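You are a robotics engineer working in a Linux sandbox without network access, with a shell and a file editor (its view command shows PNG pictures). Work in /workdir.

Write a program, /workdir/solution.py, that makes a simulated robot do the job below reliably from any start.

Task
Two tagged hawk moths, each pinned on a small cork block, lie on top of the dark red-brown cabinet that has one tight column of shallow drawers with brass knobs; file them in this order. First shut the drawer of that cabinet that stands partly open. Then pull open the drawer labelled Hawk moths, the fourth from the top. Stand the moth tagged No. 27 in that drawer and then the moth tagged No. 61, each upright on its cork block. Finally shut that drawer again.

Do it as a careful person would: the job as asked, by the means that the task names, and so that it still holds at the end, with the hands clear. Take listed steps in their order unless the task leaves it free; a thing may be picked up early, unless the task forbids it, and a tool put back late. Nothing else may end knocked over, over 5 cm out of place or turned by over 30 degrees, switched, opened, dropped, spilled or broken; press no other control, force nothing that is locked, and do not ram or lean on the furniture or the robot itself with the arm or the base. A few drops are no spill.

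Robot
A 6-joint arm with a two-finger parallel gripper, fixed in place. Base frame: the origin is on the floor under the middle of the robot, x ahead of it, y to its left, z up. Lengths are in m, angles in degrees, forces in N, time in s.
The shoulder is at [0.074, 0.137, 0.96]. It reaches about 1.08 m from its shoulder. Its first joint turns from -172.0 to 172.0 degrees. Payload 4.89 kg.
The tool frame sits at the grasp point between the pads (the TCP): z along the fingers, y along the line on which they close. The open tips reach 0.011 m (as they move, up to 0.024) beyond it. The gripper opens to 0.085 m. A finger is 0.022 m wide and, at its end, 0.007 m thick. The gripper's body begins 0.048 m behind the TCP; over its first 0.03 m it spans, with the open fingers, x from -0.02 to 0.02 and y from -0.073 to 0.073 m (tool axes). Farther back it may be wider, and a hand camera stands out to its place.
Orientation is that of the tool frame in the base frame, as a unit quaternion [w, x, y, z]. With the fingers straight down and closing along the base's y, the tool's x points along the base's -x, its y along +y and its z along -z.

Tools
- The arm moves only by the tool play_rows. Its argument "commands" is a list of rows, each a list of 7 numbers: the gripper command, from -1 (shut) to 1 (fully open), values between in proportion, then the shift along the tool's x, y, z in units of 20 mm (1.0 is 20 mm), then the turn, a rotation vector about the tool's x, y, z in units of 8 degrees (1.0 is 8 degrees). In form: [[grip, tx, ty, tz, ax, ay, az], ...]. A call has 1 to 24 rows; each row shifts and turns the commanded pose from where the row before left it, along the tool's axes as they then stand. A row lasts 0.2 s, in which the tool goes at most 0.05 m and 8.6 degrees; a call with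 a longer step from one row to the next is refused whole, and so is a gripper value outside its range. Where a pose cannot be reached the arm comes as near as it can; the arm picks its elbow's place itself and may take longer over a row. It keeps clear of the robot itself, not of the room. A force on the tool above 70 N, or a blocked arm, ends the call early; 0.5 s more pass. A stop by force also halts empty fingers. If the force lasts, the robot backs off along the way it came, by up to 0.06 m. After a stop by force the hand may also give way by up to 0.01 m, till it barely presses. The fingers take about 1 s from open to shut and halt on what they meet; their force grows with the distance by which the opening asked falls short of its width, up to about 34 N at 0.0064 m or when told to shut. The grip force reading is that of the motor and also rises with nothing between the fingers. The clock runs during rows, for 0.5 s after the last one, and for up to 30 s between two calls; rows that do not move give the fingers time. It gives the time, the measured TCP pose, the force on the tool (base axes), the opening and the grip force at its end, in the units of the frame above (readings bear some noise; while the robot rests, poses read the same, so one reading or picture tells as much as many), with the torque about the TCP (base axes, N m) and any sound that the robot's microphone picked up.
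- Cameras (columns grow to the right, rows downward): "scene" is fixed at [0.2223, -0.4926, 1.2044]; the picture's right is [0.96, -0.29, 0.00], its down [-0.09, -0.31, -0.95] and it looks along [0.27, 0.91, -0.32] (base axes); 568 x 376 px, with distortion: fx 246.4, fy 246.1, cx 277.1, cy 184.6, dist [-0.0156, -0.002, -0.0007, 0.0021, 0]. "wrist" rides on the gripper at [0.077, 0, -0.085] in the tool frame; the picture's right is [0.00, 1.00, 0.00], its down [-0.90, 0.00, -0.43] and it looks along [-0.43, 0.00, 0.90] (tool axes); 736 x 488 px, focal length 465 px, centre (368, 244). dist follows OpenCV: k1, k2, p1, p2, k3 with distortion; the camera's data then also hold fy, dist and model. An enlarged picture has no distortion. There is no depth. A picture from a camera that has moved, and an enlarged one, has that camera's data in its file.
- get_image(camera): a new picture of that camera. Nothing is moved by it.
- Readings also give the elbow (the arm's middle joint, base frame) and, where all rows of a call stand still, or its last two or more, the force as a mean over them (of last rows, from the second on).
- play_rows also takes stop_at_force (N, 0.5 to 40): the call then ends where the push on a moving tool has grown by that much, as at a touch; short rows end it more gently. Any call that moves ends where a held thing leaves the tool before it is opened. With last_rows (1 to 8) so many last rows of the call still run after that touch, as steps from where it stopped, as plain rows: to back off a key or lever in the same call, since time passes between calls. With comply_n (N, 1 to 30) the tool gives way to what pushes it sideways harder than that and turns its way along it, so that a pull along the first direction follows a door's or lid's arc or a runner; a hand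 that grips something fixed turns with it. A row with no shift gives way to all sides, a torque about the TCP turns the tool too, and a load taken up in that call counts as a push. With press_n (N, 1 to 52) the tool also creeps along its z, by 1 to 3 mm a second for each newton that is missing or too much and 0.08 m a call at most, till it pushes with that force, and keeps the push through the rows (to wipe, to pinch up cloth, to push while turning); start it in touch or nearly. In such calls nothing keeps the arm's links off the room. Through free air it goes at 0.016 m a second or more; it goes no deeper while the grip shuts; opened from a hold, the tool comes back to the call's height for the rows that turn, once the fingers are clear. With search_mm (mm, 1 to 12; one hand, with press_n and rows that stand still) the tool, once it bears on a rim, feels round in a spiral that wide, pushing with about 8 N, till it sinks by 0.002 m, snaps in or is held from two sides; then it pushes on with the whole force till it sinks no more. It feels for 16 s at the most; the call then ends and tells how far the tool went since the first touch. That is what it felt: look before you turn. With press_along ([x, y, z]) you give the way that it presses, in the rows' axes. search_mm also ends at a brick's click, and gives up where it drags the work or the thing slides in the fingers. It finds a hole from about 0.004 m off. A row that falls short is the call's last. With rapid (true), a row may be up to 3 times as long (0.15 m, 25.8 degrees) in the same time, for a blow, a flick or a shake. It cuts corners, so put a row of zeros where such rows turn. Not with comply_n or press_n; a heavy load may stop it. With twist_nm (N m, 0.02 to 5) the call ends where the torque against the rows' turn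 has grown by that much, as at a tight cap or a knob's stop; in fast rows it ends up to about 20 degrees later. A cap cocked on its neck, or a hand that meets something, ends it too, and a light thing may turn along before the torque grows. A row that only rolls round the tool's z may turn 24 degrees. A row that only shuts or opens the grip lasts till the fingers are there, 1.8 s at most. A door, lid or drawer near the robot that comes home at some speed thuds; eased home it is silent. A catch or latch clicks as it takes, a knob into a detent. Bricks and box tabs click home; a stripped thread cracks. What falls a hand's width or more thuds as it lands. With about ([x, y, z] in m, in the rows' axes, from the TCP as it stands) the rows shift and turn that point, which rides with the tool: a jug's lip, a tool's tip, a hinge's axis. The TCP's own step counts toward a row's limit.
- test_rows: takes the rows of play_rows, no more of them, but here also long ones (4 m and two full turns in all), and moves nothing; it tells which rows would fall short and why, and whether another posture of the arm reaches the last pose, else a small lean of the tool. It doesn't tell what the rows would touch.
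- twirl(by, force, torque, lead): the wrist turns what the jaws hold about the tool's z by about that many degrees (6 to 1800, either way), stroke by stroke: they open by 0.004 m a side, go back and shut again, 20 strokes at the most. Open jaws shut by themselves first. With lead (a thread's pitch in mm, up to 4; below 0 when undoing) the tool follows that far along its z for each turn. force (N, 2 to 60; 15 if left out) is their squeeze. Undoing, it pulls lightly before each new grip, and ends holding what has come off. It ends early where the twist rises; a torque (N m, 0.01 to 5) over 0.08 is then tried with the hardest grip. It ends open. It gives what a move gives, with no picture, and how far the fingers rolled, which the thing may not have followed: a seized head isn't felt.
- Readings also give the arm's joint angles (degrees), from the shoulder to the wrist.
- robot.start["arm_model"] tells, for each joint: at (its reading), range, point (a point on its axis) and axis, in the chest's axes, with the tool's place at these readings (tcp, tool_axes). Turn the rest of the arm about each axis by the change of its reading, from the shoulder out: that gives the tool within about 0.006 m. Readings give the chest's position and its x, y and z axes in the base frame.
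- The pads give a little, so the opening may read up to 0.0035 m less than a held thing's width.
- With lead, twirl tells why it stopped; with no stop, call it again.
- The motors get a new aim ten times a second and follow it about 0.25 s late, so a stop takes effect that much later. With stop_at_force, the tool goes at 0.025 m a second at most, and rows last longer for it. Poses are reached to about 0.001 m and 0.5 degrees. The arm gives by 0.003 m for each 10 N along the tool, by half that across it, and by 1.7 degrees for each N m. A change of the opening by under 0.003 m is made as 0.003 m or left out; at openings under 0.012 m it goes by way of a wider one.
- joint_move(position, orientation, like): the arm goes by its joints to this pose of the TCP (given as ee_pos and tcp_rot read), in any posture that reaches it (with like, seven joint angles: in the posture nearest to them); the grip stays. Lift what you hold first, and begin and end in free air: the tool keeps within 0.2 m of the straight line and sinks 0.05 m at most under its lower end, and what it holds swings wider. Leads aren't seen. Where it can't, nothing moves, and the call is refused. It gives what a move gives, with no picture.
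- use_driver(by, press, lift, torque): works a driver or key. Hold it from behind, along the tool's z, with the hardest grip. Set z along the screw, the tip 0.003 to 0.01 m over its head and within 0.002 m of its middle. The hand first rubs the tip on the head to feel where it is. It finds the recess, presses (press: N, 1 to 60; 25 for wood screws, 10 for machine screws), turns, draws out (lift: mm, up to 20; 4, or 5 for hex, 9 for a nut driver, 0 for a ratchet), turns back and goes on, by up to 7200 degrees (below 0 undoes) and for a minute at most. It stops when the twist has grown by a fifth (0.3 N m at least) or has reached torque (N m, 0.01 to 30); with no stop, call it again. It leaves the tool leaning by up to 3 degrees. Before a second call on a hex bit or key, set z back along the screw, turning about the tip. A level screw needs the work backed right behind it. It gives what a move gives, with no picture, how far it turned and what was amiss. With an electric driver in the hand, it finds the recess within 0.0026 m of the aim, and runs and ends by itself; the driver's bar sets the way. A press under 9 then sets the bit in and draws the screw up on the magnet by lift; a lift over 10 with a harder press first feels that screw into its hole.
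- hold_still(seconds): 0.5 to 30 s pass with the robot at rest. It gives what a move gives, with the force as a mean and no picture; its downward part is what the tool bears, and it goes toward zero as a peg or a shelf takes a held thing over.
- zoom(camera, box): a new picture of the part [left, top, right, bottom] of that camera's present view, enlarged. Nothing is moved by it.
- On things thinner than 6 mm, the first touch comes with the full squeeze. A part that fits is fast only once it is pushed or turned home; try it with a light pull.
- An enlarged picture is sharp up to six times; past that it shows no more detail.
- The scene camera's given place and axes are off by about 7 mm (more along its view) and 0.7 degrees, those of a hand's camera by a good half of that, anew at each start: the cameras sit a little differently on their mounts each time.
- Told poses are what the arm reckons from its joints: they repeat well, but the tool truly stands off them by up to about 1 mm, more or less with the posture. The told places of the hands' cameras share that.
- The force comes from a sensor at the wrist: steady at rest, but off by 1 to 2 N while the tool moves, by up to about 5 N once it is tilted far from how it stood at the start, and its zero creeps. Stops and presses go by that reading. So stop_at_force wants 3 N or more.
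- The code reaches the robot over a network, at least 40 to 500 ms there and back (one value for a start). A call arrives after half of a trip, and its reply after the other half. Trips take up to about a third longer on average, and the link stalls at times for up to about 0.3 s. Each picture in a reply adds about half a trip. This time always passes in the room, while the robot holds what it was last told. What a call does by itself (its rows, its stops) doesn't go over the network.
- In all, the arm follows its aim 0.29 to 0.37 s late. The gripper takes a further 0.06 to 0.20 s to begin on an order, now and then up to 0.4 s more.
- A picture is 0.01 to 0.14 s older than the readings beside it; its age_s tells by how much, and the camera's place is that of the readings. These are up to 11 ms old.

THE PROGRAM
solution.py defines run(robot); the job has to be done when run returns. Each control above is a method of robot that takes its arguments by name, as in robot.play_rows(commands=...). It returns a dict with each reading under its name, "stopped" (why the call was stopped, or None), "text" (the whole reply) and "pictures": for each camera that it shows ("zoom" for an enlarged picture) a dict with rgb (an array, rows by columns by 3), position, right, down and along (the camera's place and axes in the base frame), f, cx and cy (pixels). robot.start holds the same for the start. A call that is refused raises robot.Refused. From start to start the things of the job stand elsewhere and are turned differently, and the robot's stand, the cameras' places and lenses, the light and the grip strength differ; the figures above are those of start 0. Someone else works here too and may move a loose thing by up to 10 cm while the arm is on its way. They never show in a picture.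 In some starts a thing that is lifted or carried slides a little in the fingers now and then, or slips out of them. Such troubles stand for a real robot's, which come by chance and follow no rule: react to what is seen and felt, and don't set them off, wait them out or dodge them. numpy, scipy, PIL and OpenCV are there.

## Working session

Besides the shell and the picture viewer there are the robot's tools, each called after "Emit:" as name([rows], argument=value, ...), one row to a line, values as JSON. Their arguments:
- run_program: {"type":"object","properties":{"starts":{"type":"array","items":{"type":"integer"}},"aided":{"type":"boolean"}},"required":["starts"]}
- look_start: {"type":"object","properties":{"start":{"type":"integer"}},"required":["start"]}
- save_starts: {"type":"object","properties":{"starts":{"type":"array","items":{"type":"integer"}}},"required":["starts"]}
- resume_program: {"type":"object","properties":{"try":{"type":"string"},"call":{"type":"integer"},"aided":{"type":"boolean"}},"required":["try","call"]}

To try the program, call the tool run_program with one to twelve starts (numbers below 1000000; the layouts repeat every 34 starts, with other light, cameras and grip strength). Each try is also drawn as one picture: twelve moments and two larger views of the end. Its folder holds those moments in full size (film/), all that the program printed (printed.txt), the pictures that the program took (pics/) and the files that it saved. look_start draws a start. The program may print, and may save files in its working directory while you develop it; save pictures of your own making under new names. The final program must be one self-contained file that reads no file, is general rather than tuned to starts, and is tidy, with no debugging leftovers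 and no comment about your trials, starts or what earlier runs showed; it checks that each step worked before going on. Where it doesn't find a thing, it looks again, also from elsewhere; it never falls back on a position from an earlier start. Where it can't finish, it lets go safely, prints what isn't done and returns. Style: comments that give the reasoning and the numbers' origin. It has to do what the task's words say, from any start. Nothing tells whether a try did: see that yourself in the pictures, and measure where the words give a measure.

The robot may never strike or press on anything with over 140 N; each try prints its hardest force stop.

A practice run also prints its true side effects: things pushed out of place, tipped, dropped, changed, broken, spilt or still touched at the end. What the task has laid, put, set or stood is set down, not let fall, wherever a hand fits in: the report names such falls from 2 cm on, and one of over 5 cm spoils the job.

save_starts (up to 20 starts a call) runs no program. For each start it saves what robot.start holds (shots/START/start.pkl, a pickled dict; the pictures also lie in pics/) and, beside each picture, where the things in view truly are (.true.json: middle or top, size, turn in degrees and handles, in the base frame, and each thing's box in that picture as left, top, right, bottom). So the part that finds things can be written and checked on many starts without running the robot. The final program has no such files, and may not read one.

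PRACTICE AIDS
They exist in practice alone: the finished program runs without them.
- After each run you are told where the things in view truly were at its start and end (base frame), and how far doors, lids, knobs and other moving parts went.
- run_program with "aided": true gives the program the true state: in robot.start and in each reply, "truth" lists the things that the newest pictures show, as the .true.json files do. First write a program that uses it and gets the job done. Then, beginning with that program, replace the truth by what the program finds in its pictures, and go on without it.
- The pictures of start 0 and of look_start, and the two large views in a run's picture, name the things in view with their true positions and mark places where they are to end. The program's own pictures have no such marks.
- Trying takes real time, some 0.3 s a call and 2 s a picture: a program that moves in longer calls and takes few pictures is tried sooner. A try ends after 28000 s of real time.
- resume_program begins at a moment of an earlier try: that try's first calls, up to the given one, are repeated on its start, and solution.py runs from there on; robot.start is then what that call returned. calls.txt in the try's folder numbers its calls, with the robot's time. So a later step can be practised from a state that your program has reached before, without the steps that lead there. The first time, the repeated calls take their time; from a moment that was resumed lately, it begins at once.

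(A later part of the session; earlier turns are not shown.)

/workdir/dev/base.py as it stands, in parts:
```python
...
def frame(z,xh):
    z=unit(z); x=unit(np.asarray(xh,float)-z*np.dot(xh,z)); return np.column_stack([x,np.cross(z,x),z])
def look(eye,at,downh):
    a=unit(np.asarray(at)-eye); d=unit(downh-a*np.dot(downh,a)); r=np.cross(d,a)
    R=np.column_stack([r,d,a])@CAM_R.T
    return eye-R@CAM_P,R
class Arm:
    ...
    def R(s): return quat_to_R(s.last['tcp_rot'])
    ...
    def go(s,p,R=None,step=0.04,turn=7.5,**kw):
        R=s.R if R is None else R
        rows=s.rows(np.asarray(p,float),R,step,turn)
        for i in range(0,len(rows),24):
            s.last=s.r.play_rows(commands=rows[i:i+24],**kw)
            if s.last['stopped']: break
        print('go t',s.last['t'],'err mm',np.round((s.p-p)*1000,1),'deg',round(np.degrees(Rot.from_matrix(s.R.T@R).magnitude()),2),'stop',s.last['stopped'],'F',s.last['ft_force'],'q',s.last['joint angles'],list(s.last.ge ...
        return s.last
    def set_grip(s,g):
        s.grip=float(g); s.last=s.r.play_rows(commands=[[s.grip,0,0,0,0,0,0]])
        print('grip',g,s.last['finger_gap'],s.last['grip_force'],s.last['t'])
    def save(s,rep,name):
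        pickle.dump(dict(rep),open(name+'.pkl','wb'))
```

Emit:
run_program(starts=[0], aided=true)

```text
start 0: the program ran to its end; ended at 11 s after 10 calls; force stops 0; side effects: none; picture: runs/003_start0/film.png
truly, at the start (base frame, m): browns drawer middle [0.965, -0.003, 0.691], slid to 0.12 (shut 0.0, open 0.346); hawk moths drawer middle [1.05, -0.088, 0.625], slid to 0.0 (shut 0.0, open 0.346); pinned hawk moth middle [0.764, -0.153, 0.9], turned -112.0 degrees; pinned hawk moth middle [0.829, -0.228, 0.9], turned -54.0 degrees; relaxing chamber switch middle [0.916, -0.082, 0.947], turned to -0.0 degrees (shut 0.0, open 50.0)
truly, at the end (base frame, m): browns drawer middle [0.965, -0.003, 0.691], slid to 0.12 (shut 0.0, open 0.346); hawk moths drawer middle [1.05, -0.088, 0.625], slid to 0.0 (shut 0.0, open 0.346); pinned hawk moth middle [0.764, -0.153, 0.9], turned -112.0 degrees; pinned hawk moth middle [0.829, -0.228, 0.9], turned -54.0 degrees; relaxing chamber switch middle [0.916, -0.082, 0.947], turned to -0.0 degrees (shut 0.0, open 50.0); relaxing chamber middle [1.08, -0.09, 0.978], turned -135.0 degrees; relaxing chamber door middle [1.032, 0.008, 0.982], turned to 0.0 degrees (shut 0.0, open 110.0); whites drawer middle [1.05, -0.088, 0.823], slid to 0.0 (shut 0.0, open 0.346); glass water dish middle [1.18, -0.056, 0.922], turned -135.0 degrees; screen microscope middle [0.717, -0.462, 1.053], turned -135.0 degrees; blues drawer middle [1.05, -0.088, 0.757], slid to 0.0 (shut 0.0, open 0.346); pinned butterfly middle [0.791, -0.076, 0.692], turned -136.0 degrees
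truly, parts that move: browns drawer slides from 0 (shut) to 346 (open) mm: 120 at the start, 120 to 120 on the way, 120 at the end; hawk moths drawer slides from 0 (shut) to 346 (open) mm: 0 at the start, 0 to 0 on the way, 0 at the end; relaxing chamber switch turns from 0 (shut) to 50 (open) degrees: -0 at the start, -0 to -0 on the way, -0 at the end; relaxing chamber door turns from 0 (shut) to 110 (open) degrees: 0 at the start, 0 to 0 on the way, 0 at the end; whites drawer slides from 0 (shut) to 346 (open) mm: 0 at the start, 0 to 0 on the way, 0 at the end; blues drawer slides from 0 (shut) to 346 (open) mm: 0 at the start, 0 to 0 on the way, 0 at the end
}]
go t 10.1 err mm [ 0.2 -0.5 -0.1] deg 0.19 stop None F [0.5, -1.3, -0.3] q [-17.3, 52.4, 0.0, 13.9, 65.3, 89.6, 27.7] []
[{'name': 'browns drawer', 'centre': [0.965, -0.003, 0.691], 'handles': [[0.824, 0.138, 0.707]], 'moves': 'slides', 'axis': [-0.71, 0.71, 0.0], 'now': 0.12, 'shut_open': [0.0, 0.346]}, {'name': 'hawk moths drawer', 'centre': [1.05, -0.088, 0.625], 'handles': [[0.908, 0.053, 0.641]], 'moves': 'slides', 'axis': [-0.71, 0.71, 0.0], 'now': 0.0, 'shut_open': [0.0, 0.346]}, {'name': 'pinned hawk moth', 'centre': [0.764, -0.153, 0.9], 'size': [0.056, 0.048, 0.024], 'yaw': -112.0, 'tilt': 0, 'foot_top_z': [0.888, 0.912]}, {'name': 'pinned hawk moth', 'centre': [0.829, -0.228, 0.9], 'size': [0.056, 0.048, 0.024], 'yaw': -54.0, 'tilt': 0, 'foot_top_z': [0.888, 0.912]}, {'name': 'relaxing chamber switch', 'centre': [0.916, -0.082, 0.947], 'handles': [[0.912, -0.077, 0.944]], 'moves': 'turns', 'axis': [0.71, 0.71, 0.0], 'pivot': [0.926, -0.091, 0.953], 'now': -0.0, 'shut_open': [0.0, 50.0]}, {'name': 'relaxing chamber', 'centre': [1.08, -0.09, 0.978], 'size': [0.3, 0.214, 0.18], 'yaw': -135.0, 'tilt':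 0, 'foot_top_z': [0.888, 1.068]}, {'name': 'relaxing chamber door', 'centre': [1.032, 0.008, 0.982], 'handles': [[0.937, -0.036, 0.981]], 'moves': 'turns', 'axis': [0.0, 0.0, -1.0], 'pivot': [1.113, 0.089, 0.888], 'now': 0.0, 'shut_open': [0.0, 110.0]}, {'name': 'whites drawer', 'centre': [1.05, -0.088, 0.823], 'handles': [[0.908, 0.053, 0.839]], 'moves': 'slides', 'axis': [-0.71, 0.71, 0.0], 'now': 0.0, 'shut_open': [0.0, 0.346]}, {'name': 'glass water dish', 'centre': [1.18, -0.056, 0.922], 'size': [0.076, 0.072, 0.04], 'yaw': -135.0, 'tilt': 0, 'foot_top_z': [0.902, 0.942]}, {'name': 'screen microscope', 'centre': [0.717, -0.462, 1.053], 'size': [0.18, 0.2, 0.355], 'yaw': -135.0, 'tilt': 0, 'foot_top_z': [0.876, 1.231]}, {'name': 'blues drawer', 'centre': [1.05, -0.088, 0.757], 'handles': [[0.908, 0.053, 0.773]], 'moves': 'slides', 'axis': [-0.71, 0.71, 0.0], 'now': 0.0, 'shut_open': [0.0, 0.346]}, {'name': 'pinned butterfly', 'centre': [0.791, -0.076, 0.692], 'size': [0.056, 0.048, 0.024], 'yaw': -136.0, 'tilt': 0, 'foot_top_z': [0.68, 0.704]}]
2.44 times; it has an f, cx and cy of its own
{'position': array([ 0.8031, -0.0534,  1.2204]), 'right': array([ 0.7081,  0.7061, -0.003 ]), 'down': array([ 0.6432, -0.6434,  0.4152]), 'along': array([ 0.2912, -0.2958, -0.9097]), 'f': 1133.8, 'cx': 368.0, 'cy': 244.0, 'age_s': 0.052, 'rgb': (488, 736, 3)}
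```

```bash
cd /workdir && ls -R runs/003_start0 && cat runs/003_start0/calls.txt && cut -c1-600 runs/003_start0/printed.txt | grep -v "^\[{'name"
```

```text
runs/003_start0:
calls.txt
film
film.png
pics
printed.txt
solution.py
v0.pkl
v1.pkl
v2.pkl
v3.pkl
z.pkl

runs/003_start0/film:
00_0s.png
01_0s.png
02_0s.png
03_8s.png
04_8s.png
05_8s.png
06_8s.png
07_8s.png
08_8s.png
09_11s.png
10_11s.png
11_11s.png

runs/003_start0/pics:
000_scene.json
000_scene.png
000_wrist.json
000_wrist.png
003_wrist.json
003_wrist.png
005_wrist.json
005_wrist.png
008_wrist.json
008_wrist.png
010_wrist.json
010_wrist.png
011_zoom.json
011_zoom.png
1 0.2 s test_rows
2 2.2 s play_rows
3 2.4 s get_image
4 4.6 s play_rows
5 4.8 s get_image
6 7.8 s play_rows
7 8.1 s get_image
8 10.1 s play_rows
9 10.4 s get_image
10 10.7 s zoom
<class 'list'> [{'name': 'browns drawer', 'centre': [0.965, -0.003, 0.691], 'handles': [[0.824, 0.138, 0.707]], 'moves': 'slides', 'axis': [-0.71, 0.71, 0.0], 'now': 0.12, 'shut_open': [0.0, 0.346]}, {'name': 'hawk moths drawer', 'centre': [1.05, -0.088, 0.625], 'handles': [[0.908, 0.053, 0.641]], 'moves': 'slides', 'axis': [-0.71, 0.71, 0.0], 'now': 0.0, 'shut_open': [0.0, 0.346]}]
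o [0.90885281 0.05314719 0.        ] u [ 0.70710678  0.70710678 -0.        ] n [-0.70710678  0.70710678  0.        ]
{'stopped': None, 'text': 'every row is in reach', 'every row is in reach': '', 'truth': [{'name': 'browns drawer', 'centre': [0.965, -0.003, 0.691], 'handles': [[0.824, 0.138, 0.707]], 'moves': 'slides', 'axis': [-0.71, 0.71, 0.0], 'now': 0.12, 'shut_open': [0.0, 0.346]}, {'name': 'hawk moths drawer', 'centre': [1.05, -0.088, 0.625], 'handles': [[0.908, 0.053, 0.641]], 'moves': 'slides', 'axis': [-0.71, 0.71, 0.0], 'now': 0.0, 'shut_open': [0.0, 0.346]}, {'name': 'pinned hawk moth', 'centre': [0.764, -0.153, 0.9], 'size': [0.056, 0.048, 0.024], 'yaw': -112.0, 'tilt': 0, 'foot_top_z': [0.888, 
go t 2.2 err mm [ 0.2  0.8 -0.3] deg 0.13 stop None F [-0.9, 0.3, -0.8] q [15.1, 9.2, 0.0, 101.6, 130.8, 106.5, 48.7] []
t: 2.2
ee_pos: [0.6297, 0.2217, 1.0559]
tcp_rot: [0.22, 0.305, 0.926, -0.029]
ft_force: [-0.9, 0.3, -0.8]
torque: [-0.05, -0.17, 0.03]
finger_gap: 0.0851
grip_force: 0.1
joint angles: [15.1, 9.2, 0.0, 101.6, 130.8, 106.5, 48.7]
elbow: [0.1238, 0.025, 1.3791]
joints allow a turn about the tool's z of: [120.0, -220.0]
chest position: [-0.0003, -0.0, 0.96]
chest axes: [[1.0, 0.0001, 0.0], [-0.0001, 1.0, 0.0], [0.0, 0.0, 1.0]]
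['stopped', 'text', 't', 'ee_pos', 'tcp_rot', 'ft_force', 'torque', 'finger_gap', 'grip_force', 'joint angles', 'elbow', "joints allow a turn about the tool's z of", 'chest position', 'chest axes', 'truth', 'pictures']
taken
['stopped', 'text', 'taken', 'truth', 'pictures']
go t 4.6 err mm [-0.1 -0.2  0.8] deg 0.33 stop None F [-0.3, 0.9, -0.4] q [20.9, 37.9, 0.0, 108.1, 174.1, 125.7, 52.2] []
go t 7.8 err mm [ 0.4 -0.4 -0.2] deg 0.56 stop None F [-1.1, 0.0, -0.9] q [-2.1, 21.5, 0.0, 69.6, 106.5, 103.4, 40.6] []
go t 10.1 err mm [ 0.2 -0.5 -0.1] deg 0.19 stop None F [0.5, -1.3, -0.3] q [-17.3, 52.4, 0.0, 13.9, 65.3, 89.6, 27.7] []
2.44 times; it has an f, cx and cy of its own
{'position': array([ 0.8031, -0.0534,  1.2204]), 'right': array([ 0.7081,  0.7061, -0.003 ]), 'down': array([ 0.6432, -0.6434,  0.4152]), 'along': array([ 0.2912, -0.2958, -0.9097]), 'f': 1133.8, 'cx': 368.0, 'cy': 244.0, 'age_s': 0.052, 'rgb': (488, 736, 3)}
```

```bash
cd /workdir/runs/003_start0 && python3 -c "
import cv2,numpy as np
ims=[cv2.imread(f'pics/{n}.png') for n in ['003_wrist','005_wrist','008_wrist','010_wrist']]
cv2.imwrite('/workdir/dev/t.png',np.vstack([np.hstack(ims[:2]),np.hstack(ims[2:])]))"
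```

```text
(no output)
```

View /workdir/dev/t.png

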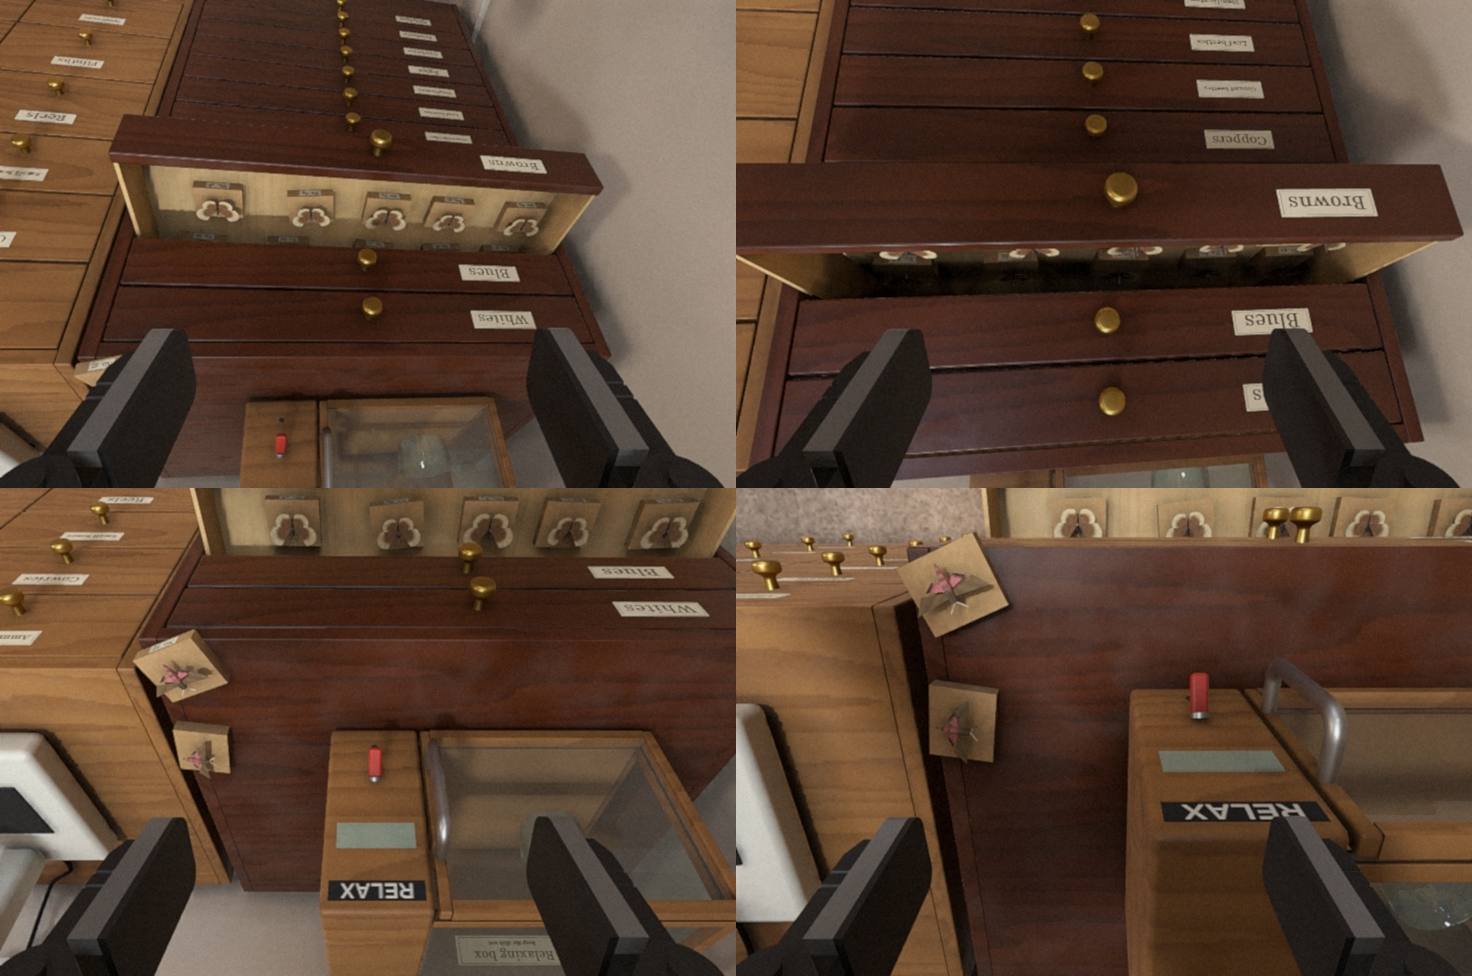

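View /workdir/runs/003_start0/film.png

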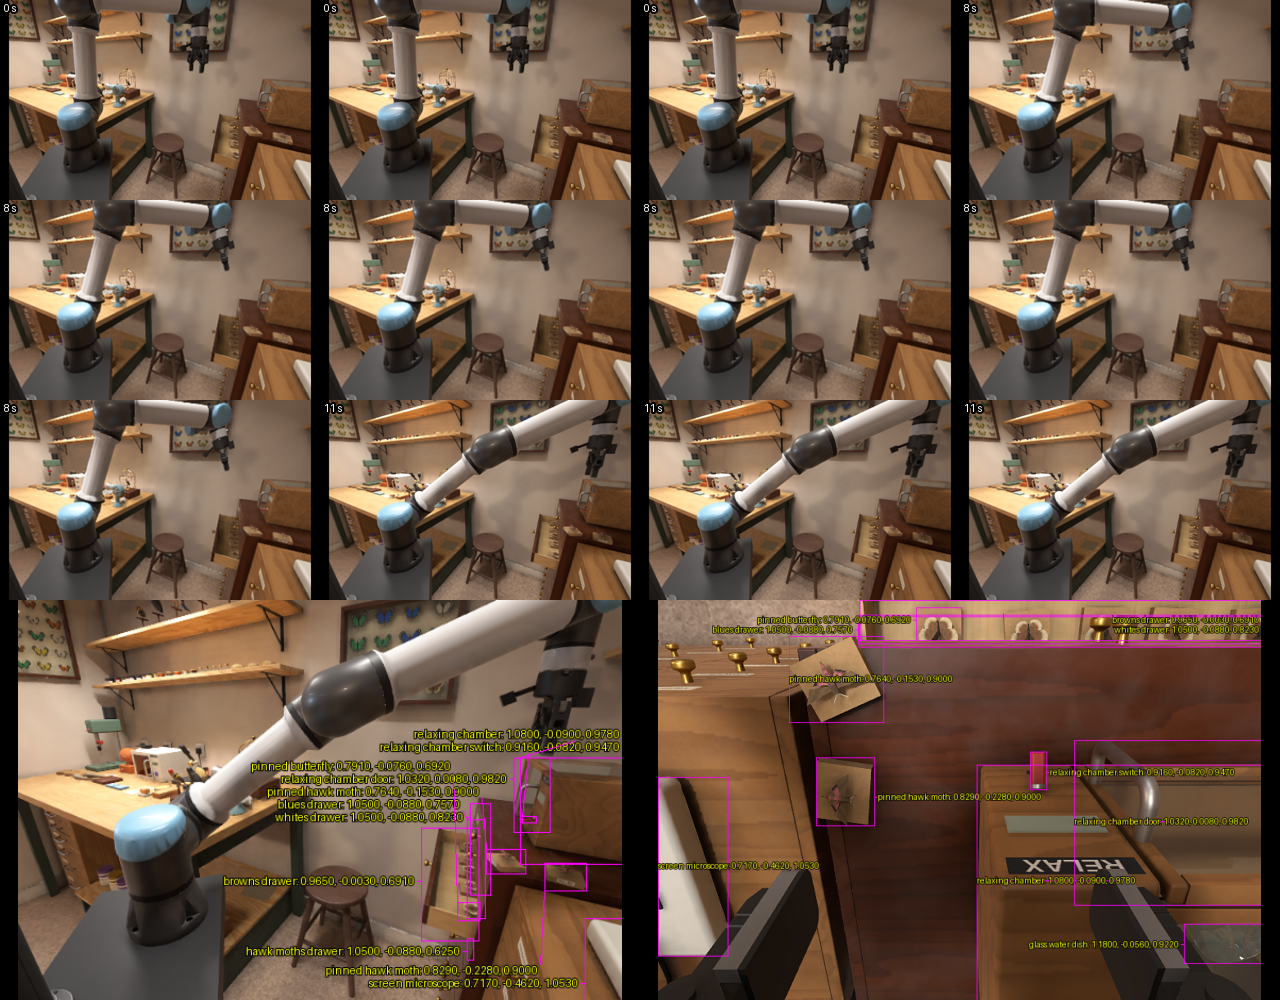

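View /workdir/runs/003_start0/pics/011_zoom.png

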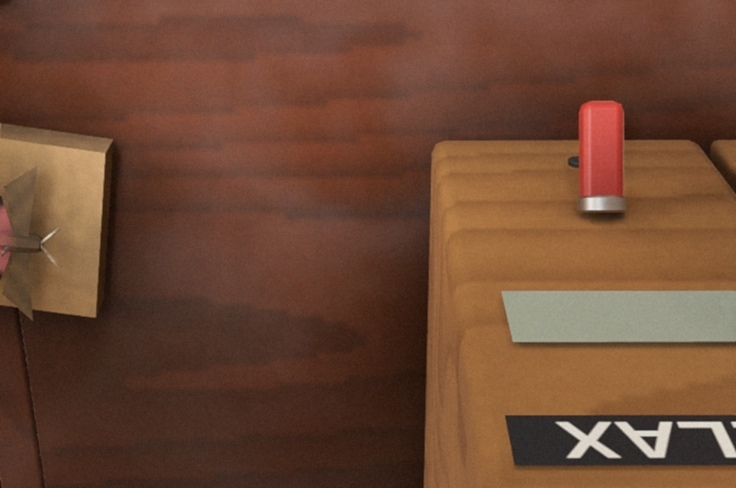

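```bash
cd /workdir && cat > dev/util.py <<'E'
import pickle, json, numpy as np, cv2, glob, os
UP=np.array([0,0,1.0])
def unit(v):
    v=np.asarray(v,float); return v/np.linalg.norm(v)
def truth(s):
    t=json.load(open(f'/workdir/shots/{s%34}/pics/000_scene.true.json'))['things']
    b=[x for x in t if x['name']=='browns drawer'][0]
    n=unit(b['axis']); u=np.cross(n,UP)
    o=np.array(b['handles'][0])-n*b['now']; o[2]=0
    moths=[(np.array(x['centre']),x['yaw']) for x in t if x['name']=='pinned hawk moth']
    return o,u,n,moths
def load_pic(path):
    d=json.load(open(path.replace('.png','.json')))
    d={k:(np.array(v) if isinstance(v,list) else v) for k,v in d.items()}
    d['rgb']=cv2.imread(path)[:,:,::-1].copy(); return d
def project(c,P):
    d=np.asarray(P)-c['position']; z=d@c['along']; x=d@c['right']/z; y=d@c['down']/z
    if 'dist' in c:
        k1,k2,p1,p2,k3=c['dist']; r2=x*x+y*y; k=1+k1*r2+k2*r2*r2+k3*r2**3
        x,y=x*k+2*p1*x*y+p2*(r2+2*x*x), y*k+p1*(r2+2*y*y)+2*p2*x*y
    return np.stack([c['cx']+c['f']*x,c['cy']+c.get('fy',c['f'])*y],-1),z
def ortho(c,o,a,b,ra,rb,res,grid=0.05):
    A=np.arange(ra[0],ra[1],res*np.sign(ra[1]-ra[0])); B=np.arange(rb[0],rb[1],res*np.sign(rb[1]-rb[0]))
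    P=o+A[None,:,None]*a+B[:,None,None]*b
    uv,z=project(c,P); uv[z<0]=-10
    im=cv2.remap(c['rgb'],(uv[...,0]-0.5).astype('f4'),(uv[...,1]-0.5).astype('f4'),cv2.INTER_LINEAR)[:,:,::-1].copy()
    if grid:
        for g in np.arange(np.ceil(min(ra)/grid),np.floor(max(ra)/grid)+1)*grid:
            i=int(np.argmin(abs(A-g))); im[::4,i]=(255,255,0); cv2.putText(im,f'{g:.3g}',(i+1,10),0,0.33,(0,255,255))
        for g in np.arange(np.ceil(min(rb)/grid),np.floor(max(rb)/grid)+1)*grid:
            i=int(np.argmin(abs(B-g))); im[i,::4]=(255,255,0); cv2.putText(im,f'{g:.3g}',(1,i-1),0,0.33,(0,255,255))
    return im
def tile(ims,cols):
    h=max(i.shape[0] for i in ims); w=max(i.shape[1] for i in ims)
    ims=[cv2.copyMakeBorder(i if i.ndim==3 else cv2.cvtColor(i,cv2.COLOR_GRAY2BGR),0,h-i.shape[0],0,w-i.shape[1],0) for i in ims]
    while len(ims)%cols: ims.append(np.zeros_like(ims[0]))
    return np.vstack([np.hstack(ims[i:i+cols]) for i in range(0,len(ims),cols)])
E
cat > dev/t1.py <<'E'
from util import *
for s in range(34):
    o,u,n,m=truth(s); d=pickle.load(open(f'/workdir/shots/{s}/start.pkl','rb'))
    yaw=np.degrees(np.arctan2(u[1],u[0])); ax=np.array([0.06,0,0])-o; e=np.array(d['ee_pos'])-o
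    print(s,'yaw %d axis1 u %.3f n %.3f | ee %.2f %.2f %.2f |'%(round(yaw),ax@u,ax@n,e@u,e@n,e[2]),' '.join('(%.3f %.3f %4d)'%((c-o)@u,(c-o)@n,(y-yaw+180)%360-180) for c,y in m), 'f',d['pictures']['scene']['f'],d['pictures']['wrist']['f'],d['joint angles'])
o,u,n,m=truth(0)
P=lambda k: load_pic(f'/workdir/runs/003_start0/pics/{k}_wrist.png')
ims=[ortho(P('008'),o+UP*0.888,u,n,(0.4,-0.4),(-0.5,0.1),0.001),ortho(P('010'),o+UP*0.888,u,n,(0.4,-0.4),(-0.5,0.1),0.001),
ortho(P('003'),o-n*0.02,u,UP,(0.4,-0.4),(0.95,0.2),0.001),ortho(P('005'),o-n*0.02,u,UP,(0.4,-0.4),(0.95,0.2),0.001)]
cv2.imwrite('/workdir/dev/t.png',tile(ims,2))
E
cd dev && python3 t1.py
```

```text
0 yaw 45 axis1 u -0.638 n 0.563 | ee -0.20 0.23 1.14 | (-0.248 -0.043 -157) (-0.255 -0.142  -99) f 246.4 464.7 [-5.8, 5.6, 0.0, 84.6, 90.3, 90.0, -5.8]
1 yaw 0 axis1 u -0.670 n 0.655 | ee -0.24 0.38 1.17 | (-0.068 -0.049  -57) (-0.222 -0.194  -58) f 232.0 464.7 [-47.6, 0.9, 0.0, 85.1, 86.0, 90.0, -47.6]
2 yaw 0 axis1 u -0.670 n 0.655 | ee -0.57 0.18 1.16 | (0.001 -0.067  160) (-0.212 -0.155   24) f 247.6 464.7 [-94.5, -4.0, 0.0, 91.2, 87.3, 90.0, -94.5]
3 yaw 0 axis1 u -0.370 n 0.455 | ee -0.07 0.08 1.15 | (-0.006 -0.046  -54) (-0.200 -0.316   29) f 275.5 464.7 [-67.6, -3.8, 0.0, 92.9, 89.1, 90.0, -67.6]
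4 yaw 0 axis1 u -0.620 n 0.605 | ee -0.62 0.16 1.17 | (-0.207 -0.222  -60) (-0.077 -0.066  125) f 256.3 464.7 [-107.7, -8.6, 0.0, 93.9, 85.3, 90.0, -107.7]
5 yaw 0 axis1 u -0.670 n 0.655 | ee -0.17 0.69 1.09 | (-0.035 -0.059 -119) (-0.194 -0.106  -20) f 291.8 464.7 [-11.0, -0.8, 0.0, 98.6, 97.8, 90.0, -11.0]
6 yaw 0 axis1 u -0.720 n 0.655 | ee -0.66 0.20 1.20 | (-0.164 -0.060 -174) (-0.255 -0.206  -10) f 279.9 464.7 [-98.8, -6.2, 0.0, 88.0, 81.8, 90.0, -98.7]
7 yaw 45 axis1 u -0.438 n 0.463 | ee 0.05 0.32 1.14 | (-0.190 -0.217 -101) (-0.256 -0.147    3) f 292.4 464.7 [13.2, -0.4, 0.0, 91.1, 90.7, 90.0, 13.2]
8 yaw 0 axis1 u -0.420 n 0.505 | ee -0.17 0.12 1.19 | (-0.251 -0.215  105) (-0.182 -0.367  -58) f 235.6 464.7 [-74.2, -7.4, 0.0, 89.6, 82.2, 90.0, -74.2]
9 yaw 0 axis1 u -0.420 n 0.505 | ee -0.48 -0.06 1.12 | (-0.020 -0.065  -63) (-0.250 -0.306  -93) f 307.3 464.7 [-109.8, 7.5, 0.0, 84.7, 92.2, 90.1, -109.8]
10 yaw 0 axis1 u -0.520 n 0.505 | ee -0.19 0.20 1.16 | (-0.097 -0.052   -4) (-0.229 -0.324  -16) f 216.1 464.7 [-59.7, -7.9, 0.0, 94.6, 86.6, 90.0, -59.7]
11 yaw 0 axis1 u -0.520 n 0.505 | ee -0.06 0.31 1.17 | (-0.183 -0.207   80) (-0.081 -0.051   81) f 284.9 464.7 [-38.5, -0.6, 0.0, 86.2, 85.6, 90.0, -38.5]
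12 yaw 0 axis1 u -0.470 n 0.455 | ee -0.27 -0.04 1.13 | (-0.171 -0.195  -95) (-0.180 -0.069  -66) f 260.8 464.7 [-82.6, 3.6, 0.0, 88.5, 92.2, 89.8, -82.7]
13 yaw 0 axis1 u -0.320 n 0.505 | ee 0.08 0.27 1.15 | (-0.174 -0.202  -99) (-0.213 -0.305  -18) f 210.6 464.7 [-47.2, -7.1, 0.0, 96.2, 89.1, 90.2, -47.2]
14 yaw 0 axis1 u -0.420 n 0.505 | ee 0.04 0.33 1.18 | (0.012 -0.065 -167) (-0.198 -0.350  115) f 233.3 464.7 [-36.7, -1.7, 0.0, 86.7, 85.0, 90.0, -36.7]
15 yaw 0 axis1 u -0.670 n 0.705 | ee -0.66 0.24 1.18 | (-0.227 -0.230   31) (-0.179 -0.077   46) f 294.6 464.7 [-105.4, -5.5, 0.0, 90.3, 84.8, 90.0, -105.5]
16 yaw 0 axis1 u -0.570 n 0.555 | ee -0.42 0.07 1.16 | (-0.256 -0.063  164) (-0.253 -0.260   22) f 242.5 464.7 [-88.4, 0.3, 0.0, 86.6, 86.9, 90.0, -88.4]
17 yaw 0 axis1 u -0.370 n 0.455 | ee 0.09 0.25 1.13 | (-0.221 -0.066  149) (-0.255 -0.347   22) f 253.7 464.7 [-39.5, -0.7, 0.0, 91.9, 91.1, 89.7, -39.5]
18 yaw 0 axis1 u -0.670 n 0.655 | ee -0.47 0.16 1.14 | (-0.192 -0.118  -99) (-0.008 -0.056   70) f 279.2 464.7 [-82.4, 3.5, 0.0, 87.3, 90.9, 90.0, -82.3]
19 yaw 45 axis1 u -0.437 n 0.462 | ee -0.43 -0.05 1.15 | (0.043 -0.070   82) (-0.211 -0.311 -124) f 237.8 464.7 [-59.2, 0.8, 0.0, 88.2, 89.0, 90.0, -59.2]
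20 yaw 0 axis1 u -0.520 n 0.505 | ee -0.00 0.35 1.13 | (-0.217 -0.227 -136) (-0.181 -0.321 -126) f 213.0 464.7 [-31.4, 4.3, 0.0, 87.6, 91.9, 90.0, -31.3]
21 yaw 0 axis1 u -0.420 n 0.505 | ee -0.37 -0.07 1.10 | (-0.105 -0.046 -173) (-0.252 -0.352  -18) f 230.0 464.7 [-98.4, 9.1, 0.0, 86.6, 95.7, 90.0, -98.4]
22 yaw 0 axis1 u -0.670 n 0.605 | ee -0.18 0.50 1.12 | (-0.180 -0.264   65) (-0.235 -0.103  116) f 268.3 464.7 [-27.3, -1.1, 0.0, 94.7, 93.5, 90.0, -27.2]
23 yaw 45 axis1 u -0.738 n 0.613 | ee -0.57 0.13 1.18 | (-0.171 -0.064 -173) (-0.244 -0.087 -180) f 251.6 464.7 [-41.4, -0.3, 0.0, 85.3, 85.0, 90.0, -41.5]
24 yaw 0 axis1 u -0.670 n 0.655 | ee -0.25 0.24 1.09 | (-0.186 -0.222   30) (-0.077 -0.059  -45) f 233.6 464.7 [-57.3, 11.8, 0.0, 84.5, 96.3, 90.0, -57.3]
25 yaw 0 axis1 u -0.420 n 0.505 | ee -0.45 -0.07 1.13 | (-0.014 -0.044  -76) (-0.232 -0.213  132) f 244.2 464.7 [-106.2, 8.9, 0.0, 81.6, 90.4, 90.0, -106.1]
26 yaw 0 axis1 u -0.420 n 0.505 | ee -0.13 0.00 1.10 | (-0.103 -0.074    7) (-0.225 -0.218   38) f 238.4 464.7 [-73.4, 10.0, 0.0, 85.9, 95.9, 90.0, -73.4]
27 yaw 45 axis1 u -0.688 n 0.662 | ee -0.51 0.24 1.11 | (-0.236 -0.253 -147) (-0.173 -0.149   82) f 304.9 464.7 [-39.5, -6.9, 0.0, 101.5, 94.6, 90.0, -39.5]
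28 yaw 0 axis1 u -0.520 n 0.505 | ee -0.08 0.48 1.19 | (-0.108 -0.067 -110) (-0.201 -0.280  -31) f 273.5 464.7 [-21.5, -9.6, 0.0, 92.0, 82.5, 90.0, -21.5]
29 yaw 90 axis1 u -0.730 n 0.595 | ee -0.46 0.14 1.19 | (-0.066 -0.060 -114) (-0.226 -0.157   67) f 304.1 464.7 [15.6, 3.4, 0.0, 79.4, 82.8, 90.0, 15.6]
30 yaw 0 axis1 u -0.670 n 0.705 | ee -0.56 0.16 1.10 | (0.025 -0.067  169) (-0.248 -0.087   83) f 243.5 464.7 [-92.1, 6.7, 0.0, 89.1, 95.7, 89.9, -92.2]
31 yaw 45 axis1 u -0.687 n 0.612 | ee -0.38 0.21 1.13 | (-0.052 -0.066  129) (-0.226 -0.247   26) f 254.0 464.7 [-23.0, -1.2, 0.0, 92.9, 91.5, 90.0, -22.9]
32 yaw 0 axis1 u -0.670 n 0.605 | ee -0.50 0.10 1.15 | (-0.200 -0.059 -180) (-0.187 -0.150  113) f 276.4 464.7 [-86.2, 3.0, 0.0, 85.4, 88.3, 90.0, -86.3]
33 yaw 0 axis1 u -0.420 n 0.505 | ee -0.17 0.11 1.14 | (-0.216 -0.104  -82) (-0.193 -0.189  172) f 262.6 464.7 [-74.7, -6.1, 0.0, 96.4, 90.3, 90.0, -74.7]
```

View /workdir/dev/t.png

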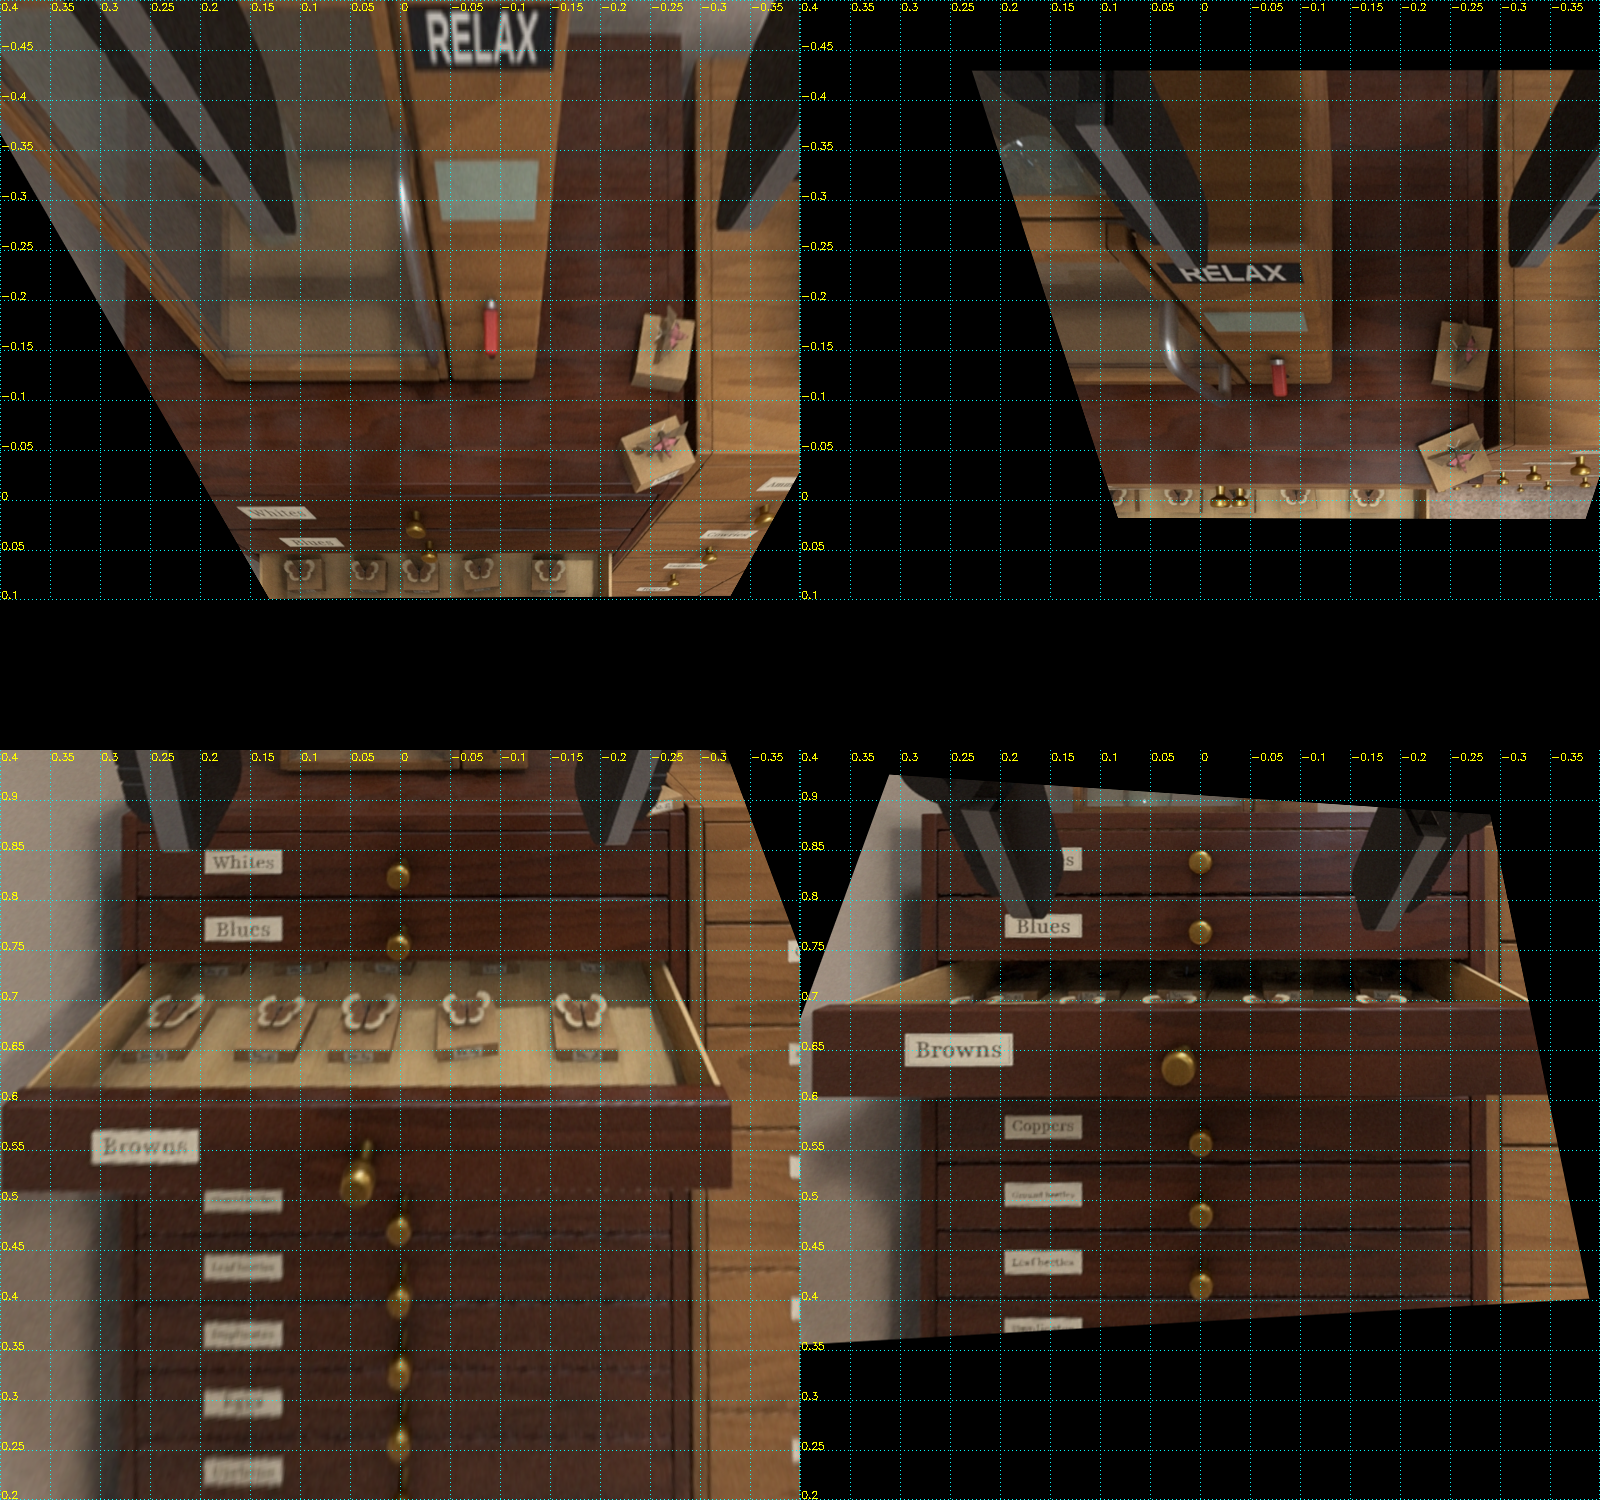

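```bash
cd /workdir && cat > dev/e2.py <<'E'
def run(robot):
    a=Arm(robot)
    things=robot.start['truth']
    b=[t for t in things if t['name']=='browns drawer'][0]
    n=unit(b['axis']); u=np.cross(n,UP)
    o=np.array(b['handles'][0])-n*b['now']; o[2]=0
    W=lambda a_,b_,c_: o+u*a_+n*b_+UP*c_
    D=lambda a_,b_,c_: u*a_+n*b_+UP*c_
    def proj(c,P):
        d=P-c['position']; return np.array([c['cx']+c['f']*(d@c['right'])/(d@c['along']),c['cy']+c['f']*(d@c['down'])/(d@c['along'])])
    def zoom(cam,P,half,name):
        c=robot.get_image(camera=cam)['pictures'][cam]; x,y=proj(c,P); h,w=c['rgb'].shape[:2]
        box=[int(max(0,x-half*1.5)),int(max(0,y-half)),int(min(w,x+half*1.5)),int(min(h,y+half))]
        r=robot.zoom(camera=cam,box=box); print(name,box,r['text']); 
        pickle.dump(dict(pic=r['pictures']['zoom'],full=c,p=a.p,R=a.R),open(name+'.pkl','wb'))
    # hand shape
    a.go(np.array([0.5,0.05,1.12]))
    zoom('scene',a.p+UP*0.1,85,'hand_y')
    al=unit((a.p-robot.start['pictures']['scene']['position'])*[1,1,0])
    a.go(a.p,frame(-UP,-al)); zoom('scene',a.p+UP*0.1,85,'hand_x')
    a.set_grip(-1); zoom('scene',a.p+UP*0.1,85,'hand_xc'); a.set_grip(1)
    a.go(a.p,frame(-UP,np.cross(al,UP)*-1)); zoom('scene',a.p+UP*0.1,85,'hand_y')
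    moths=[t for t in things if t['name']=='pinned hawk moth']
    c=np.array(moths[0]['centre']); y=np.radians(moths[0]['yaw']); t=np.array([np.sin(y),-np.cos(y),0])
    a.go(*look(c+t*0.2+UP*0.2,c,UP)); zoom('wrist',c,55,'moth45')
    a.go(*look(c+t*0.25+UP*0.05,c,UP)); zoom('wrist',c,55,'moth10')
    a.go(*look(c+t*0.2+UP*0.2,c,UP))
    a.go(*look(c+UP*0.25,c,-t)); zoom('wrist',c,70,'moth90'); zoom('wrist',W(0,0,0.839),45,'knob_top')
    a.go(*look(W(-0.1,0.35,1.05),W(0,0,0.7),UP))
    # push browns
    z=D(0.2,-np.cos(0.7),-np.sin(0.7)); R=frame(z,-UP)
    a.set_grip(-1)
    a.go(W(-0.05,0.2,0.80),R); a.go(W(-0.05,0.145,0.722),R)
    r=a.go(W(-0.05,0.10,0.722),R,step=0.005,stop_at_force=3); print(r['text'])
    for k in range(6):
        a.go(a.p-n*0.018,R,step=0.005); print('n',(a.p-o)@n,'Fn',np.dot(a.last['ft_force'],n))
    r=a.go(a.p-n*0.03,R,step=0.003,stop_at_force=10); print(r['text']); print('n',(a.p-o)@n)
    a.go(a.p+n*0.08,R)
    a.set_grip(0.1)
    z=D(0.0,-np.cos(0.6),-np.sin(0.6)); R=frame(z,-UP); K=W(0,0,0.641)
    a.go(K-R[:,2]*0.08,R); zoom('wrist',K,55,'knob')
    a.go(K-R[:,2]*0.015,R,step=0.01,stop_at_force=5); zoom('wrist',K,90,'knob2')
    a.set_grip(-1); zoom('wrist',K,90,'knob3')
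    for k in range(6):
        a.go(a.p+n*0.05,R,step=0.01); print('n',(a.p-o)@n,'Fn',np.dot(a.last['ft_force'],n),a.last['finger_gap'])
    a.set_grip(0.1)
    a.go(a.p-R[:,2]*0.05+UP*0.02)
    a.go(a.p+UP*0.2); a.set_grip(1)
    a.go(*look(W(-0.05,0.3,1.1),W(0,0.15,0.62),-n)); r=robot.get_image(camera='wrist'); a.save(r,'drawer'); print(r['truth'])
E
cat dev/base.py dev/e2.py > solution.py
```

```text
(no output)
```

Emit:
run_program(starts=[0], aided=true)

```text
start 0: the program ran to its end; ended at 83 s after 60 calls; force stops 0; side effects: none; picture: runs/004_start0/film.png
truly, at the start (base frame, m): browns drawer middle [0.965, -0.003, 0.691], slid to 0.12 (shut 0.0, open 0.346); hawk moths drawer middle [1.05, -0.088, 0.625], slid to 0.0 (shut 0.0, open 0.346); pinned hawk moth middle [0.764, -0.153, 0.9], turned -112.0 degrees; pinned hawk moth middle [0.829, -0.228, 0.9], turned -54.0 degrees; relaxing chamber switch middle [0.916, -0.082, 0.947], turned to -0.0 degrees (shut 0.0, open 50.0)
truly, at the end (base frame, m): browns drawer middle [1.05, -0.088, 0.691], slid to -0.0 (shut 0.0, open 0.346); hawk moths drawer middle [0.839, 0.122, 0.625], slid to 0.2979 (shut 0.0, open 0.346); pinned hawk moth middle [0.764, -0.153, 0.9], turned -112.0 degrees; hawk moths drawer compartment top [0.872, 0.09, 0.614], turned -135.0 degrees; pinned hawk moth middle [0.829, -0.228, 0.9], turned -54.0 degrees; relaxing chamber switch middle [0.916, -0.082, 0.947], turned to -0.0 degrees (shut 0.0, open 50.0); relaxing chamber door middle [1.032, 0.008, 0.982], turned to 0.0 degrees (shut 0.0, open 110.0); pinned hawk moth middle [0.732, 0.116, 0.626], turned -135.0 degrees; pinned hawk moth middle [0.803, 0.186, 0.626], turned -133.0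 degrees; pinned hawk moth middle [0.856, 0.108, 0.626], turned -141.0 degrees; pinned hawk moth middle [0.65, 0.035, 0.626], turned -136.0 degrees; pinned hawk moth middle [0.775, 0.027, 0.626], turned -129.0 degrees; pinned hawk moth middle [0.884, 0.265, 0.626], turned -130.0 degrees; pinned hawk moth middle [0.935, 0.189, 0.626], turned -137.0 degrees
truly, parts that move: browns drawer slides from 0 (shut) to 346 (open) mm: 120 at the start, 0 to 120 on the way, -0 at the end; hawk moths drawer slides from 0 (shut) to 346 (open) mm: 0 at the start, 0 to 297.9 on the way, 297.9 at the end; relaxing chamber switch turns from 0 (shut) to 50 (open) degrees: -0 at the start, -0 to -0 on the way, -0 at the end; relaxing chamber door turns from 0 (shut) to 110 (open) degrees: 0 at the start, 0 to 0 on the way, 0 at the end; ammonites drawer slides from 0 (shut) to 314 (open) mm: 0 at the start, 0 to 0 on the way, 0 at the end; whites drawer slides from 0 (shut) to 346 (open) mm: 0 at the start, 0 to 0 on the way, 0 at the end; cowries drawer slides from 0 (shut) to 314 (open) mm: 0 at the start, 0 to 0 on the way, 0 at the end; blues drawer slides from 0 (shut) to 346 (open) mm: 0 at the start, 0 to 0 on the way, 0 at the end
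0.1 stop None F [0.4, 0.2, -2.4] q [32.1, 38.4, 0.0, 99.1, 155.6, 143.4, 67.7] []
grip 1 0.0851 0.0 79.8
go t 82.6 err mm [ 0.7 -0.4 -0.8] deg 0.18 stop None F [-0.9, -0.5, 0.3] q [1.3, 25.8, 0.0, 78.5, 102.7, 79.9, 45.6] []
[{'name': 'browns drawer', 'centre': [1.05, -0.088, 0.691], 'handles': [[0.908, 0.053, 0.707]], 'moves': 'slides', 'axis': [-0.71, 0.71, 0.0], 'now': -0.0, 'shut_open': [0.0, 0.346]}, {'name': 'hawk moths drawer', 'centre': [0.839, 0.122, 0.625], 'handles': [[0.698, 0.264, 0.641]], 'moves': 'slides', 'axis': [-0.71, 0.71, 0.0], 'now': 0.2979, 'shut_open': [0.0, 0.346]}, {'name': 'pinned hawk moth', 'centre': [0.764, -0.153, 0.9], 'size': [0.056, 0.048, 0.024], 'yaw': -112.0, 'tilt': 0, 'foot_top_z': [0.888, 0.912]}, {'name': 'hawk moths drawer compartment', 'top': [0.872, 0.09, 0.614], 'size': [0.513, 0.423], 'yaw': -135.0}, {'name': 'pinned hawk moth', 'centre': [0.829, -0.228, 0.9], 'size': [0.056, 0.048, 0.024], 'yaw': -54.0, 'tilt': 0, 'foot_top_z': [0.888, 0.912]}, {'name': 'relaxing chamber switch', 'centre': [0.916, -0.082, 0.947], 'handles': [[0.912, -0.077, 0.944]], 'moves': 'turns', 'axis': [0.71, 0.71, 0.0], 'pivot': [0.926, -0.091, 0.953], 'now': -0.0, 'shut_open': [0.0, 50.0]}, {'name': 'relaxing chamber door', 'centre': [1.032, 0.008, 0.982], 'handles': [[0.937, -0.036, 0.981]], 'moves': 'turns', 'axis': [0.0, 0.0, -1.0], 'pivot': [1.113, 0.089, 0.888], 'now': 0.0, 'shut_open': [0.0, 110.0]}, {'name': 'pinned hawk moth', 'centre': [0.732, 0.116, 0.626], 'size': [0.056, 0.048, 0.024], 'yaw': -135.0, 'tilt': 0, 'foot_top_z': [0.614, 0.638]}, {'name': 'pinned hawk moth', 'centre': [0.803, 0.186, 0.626], 'size': [0.056, 0.048, 0.024], 'yaw': -133.0, 'tilt': 0, 'foot_top_z': [0.614, 0.638]}, {'name': 'pinned hawk moth', 'centre': [0.856, 0.108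, 0.626], 'size': [0.056, 0.048, 0.024], 'yaw': -141.0, 'tilt': 0, 'foot_top_z': [0.614, 0.638]}, {'name': 'pinned hawk moth', 'centre': [0.65, 0.035, 0.626], 'size': [0.056, 0.048, 0.024], 'yaw': -136.0, 'tilt': 0, 'foot_top_z': [0.614, 0.638]}, {'name': 'pinned hawk moth', 'centre': [0.775, 0.027, 0.626], 'size': [0.056, 0.048, 0.024], 'yaw': -129.0, 'tilt': 0, 'foot_top_z': [0.614, 0.638]}, {'name': 'pinned hawk moth', 'centre': [0.884, 0.265, 0.626], 'size': [0.056, 0.048, 0.024], 'yaw': -130.0, 'tilt': 0, 'foot_top_z': [0.614, 0.638]}, {'name': 'pinned hawk moth', 'centre': [0.935, 0.189, 0.626], 'size': [0.056, 0.048, 0.024], 'yaw': -137.0, 'tilt': 0, 'foot_top_z': [0.614, 0.638]}]
```

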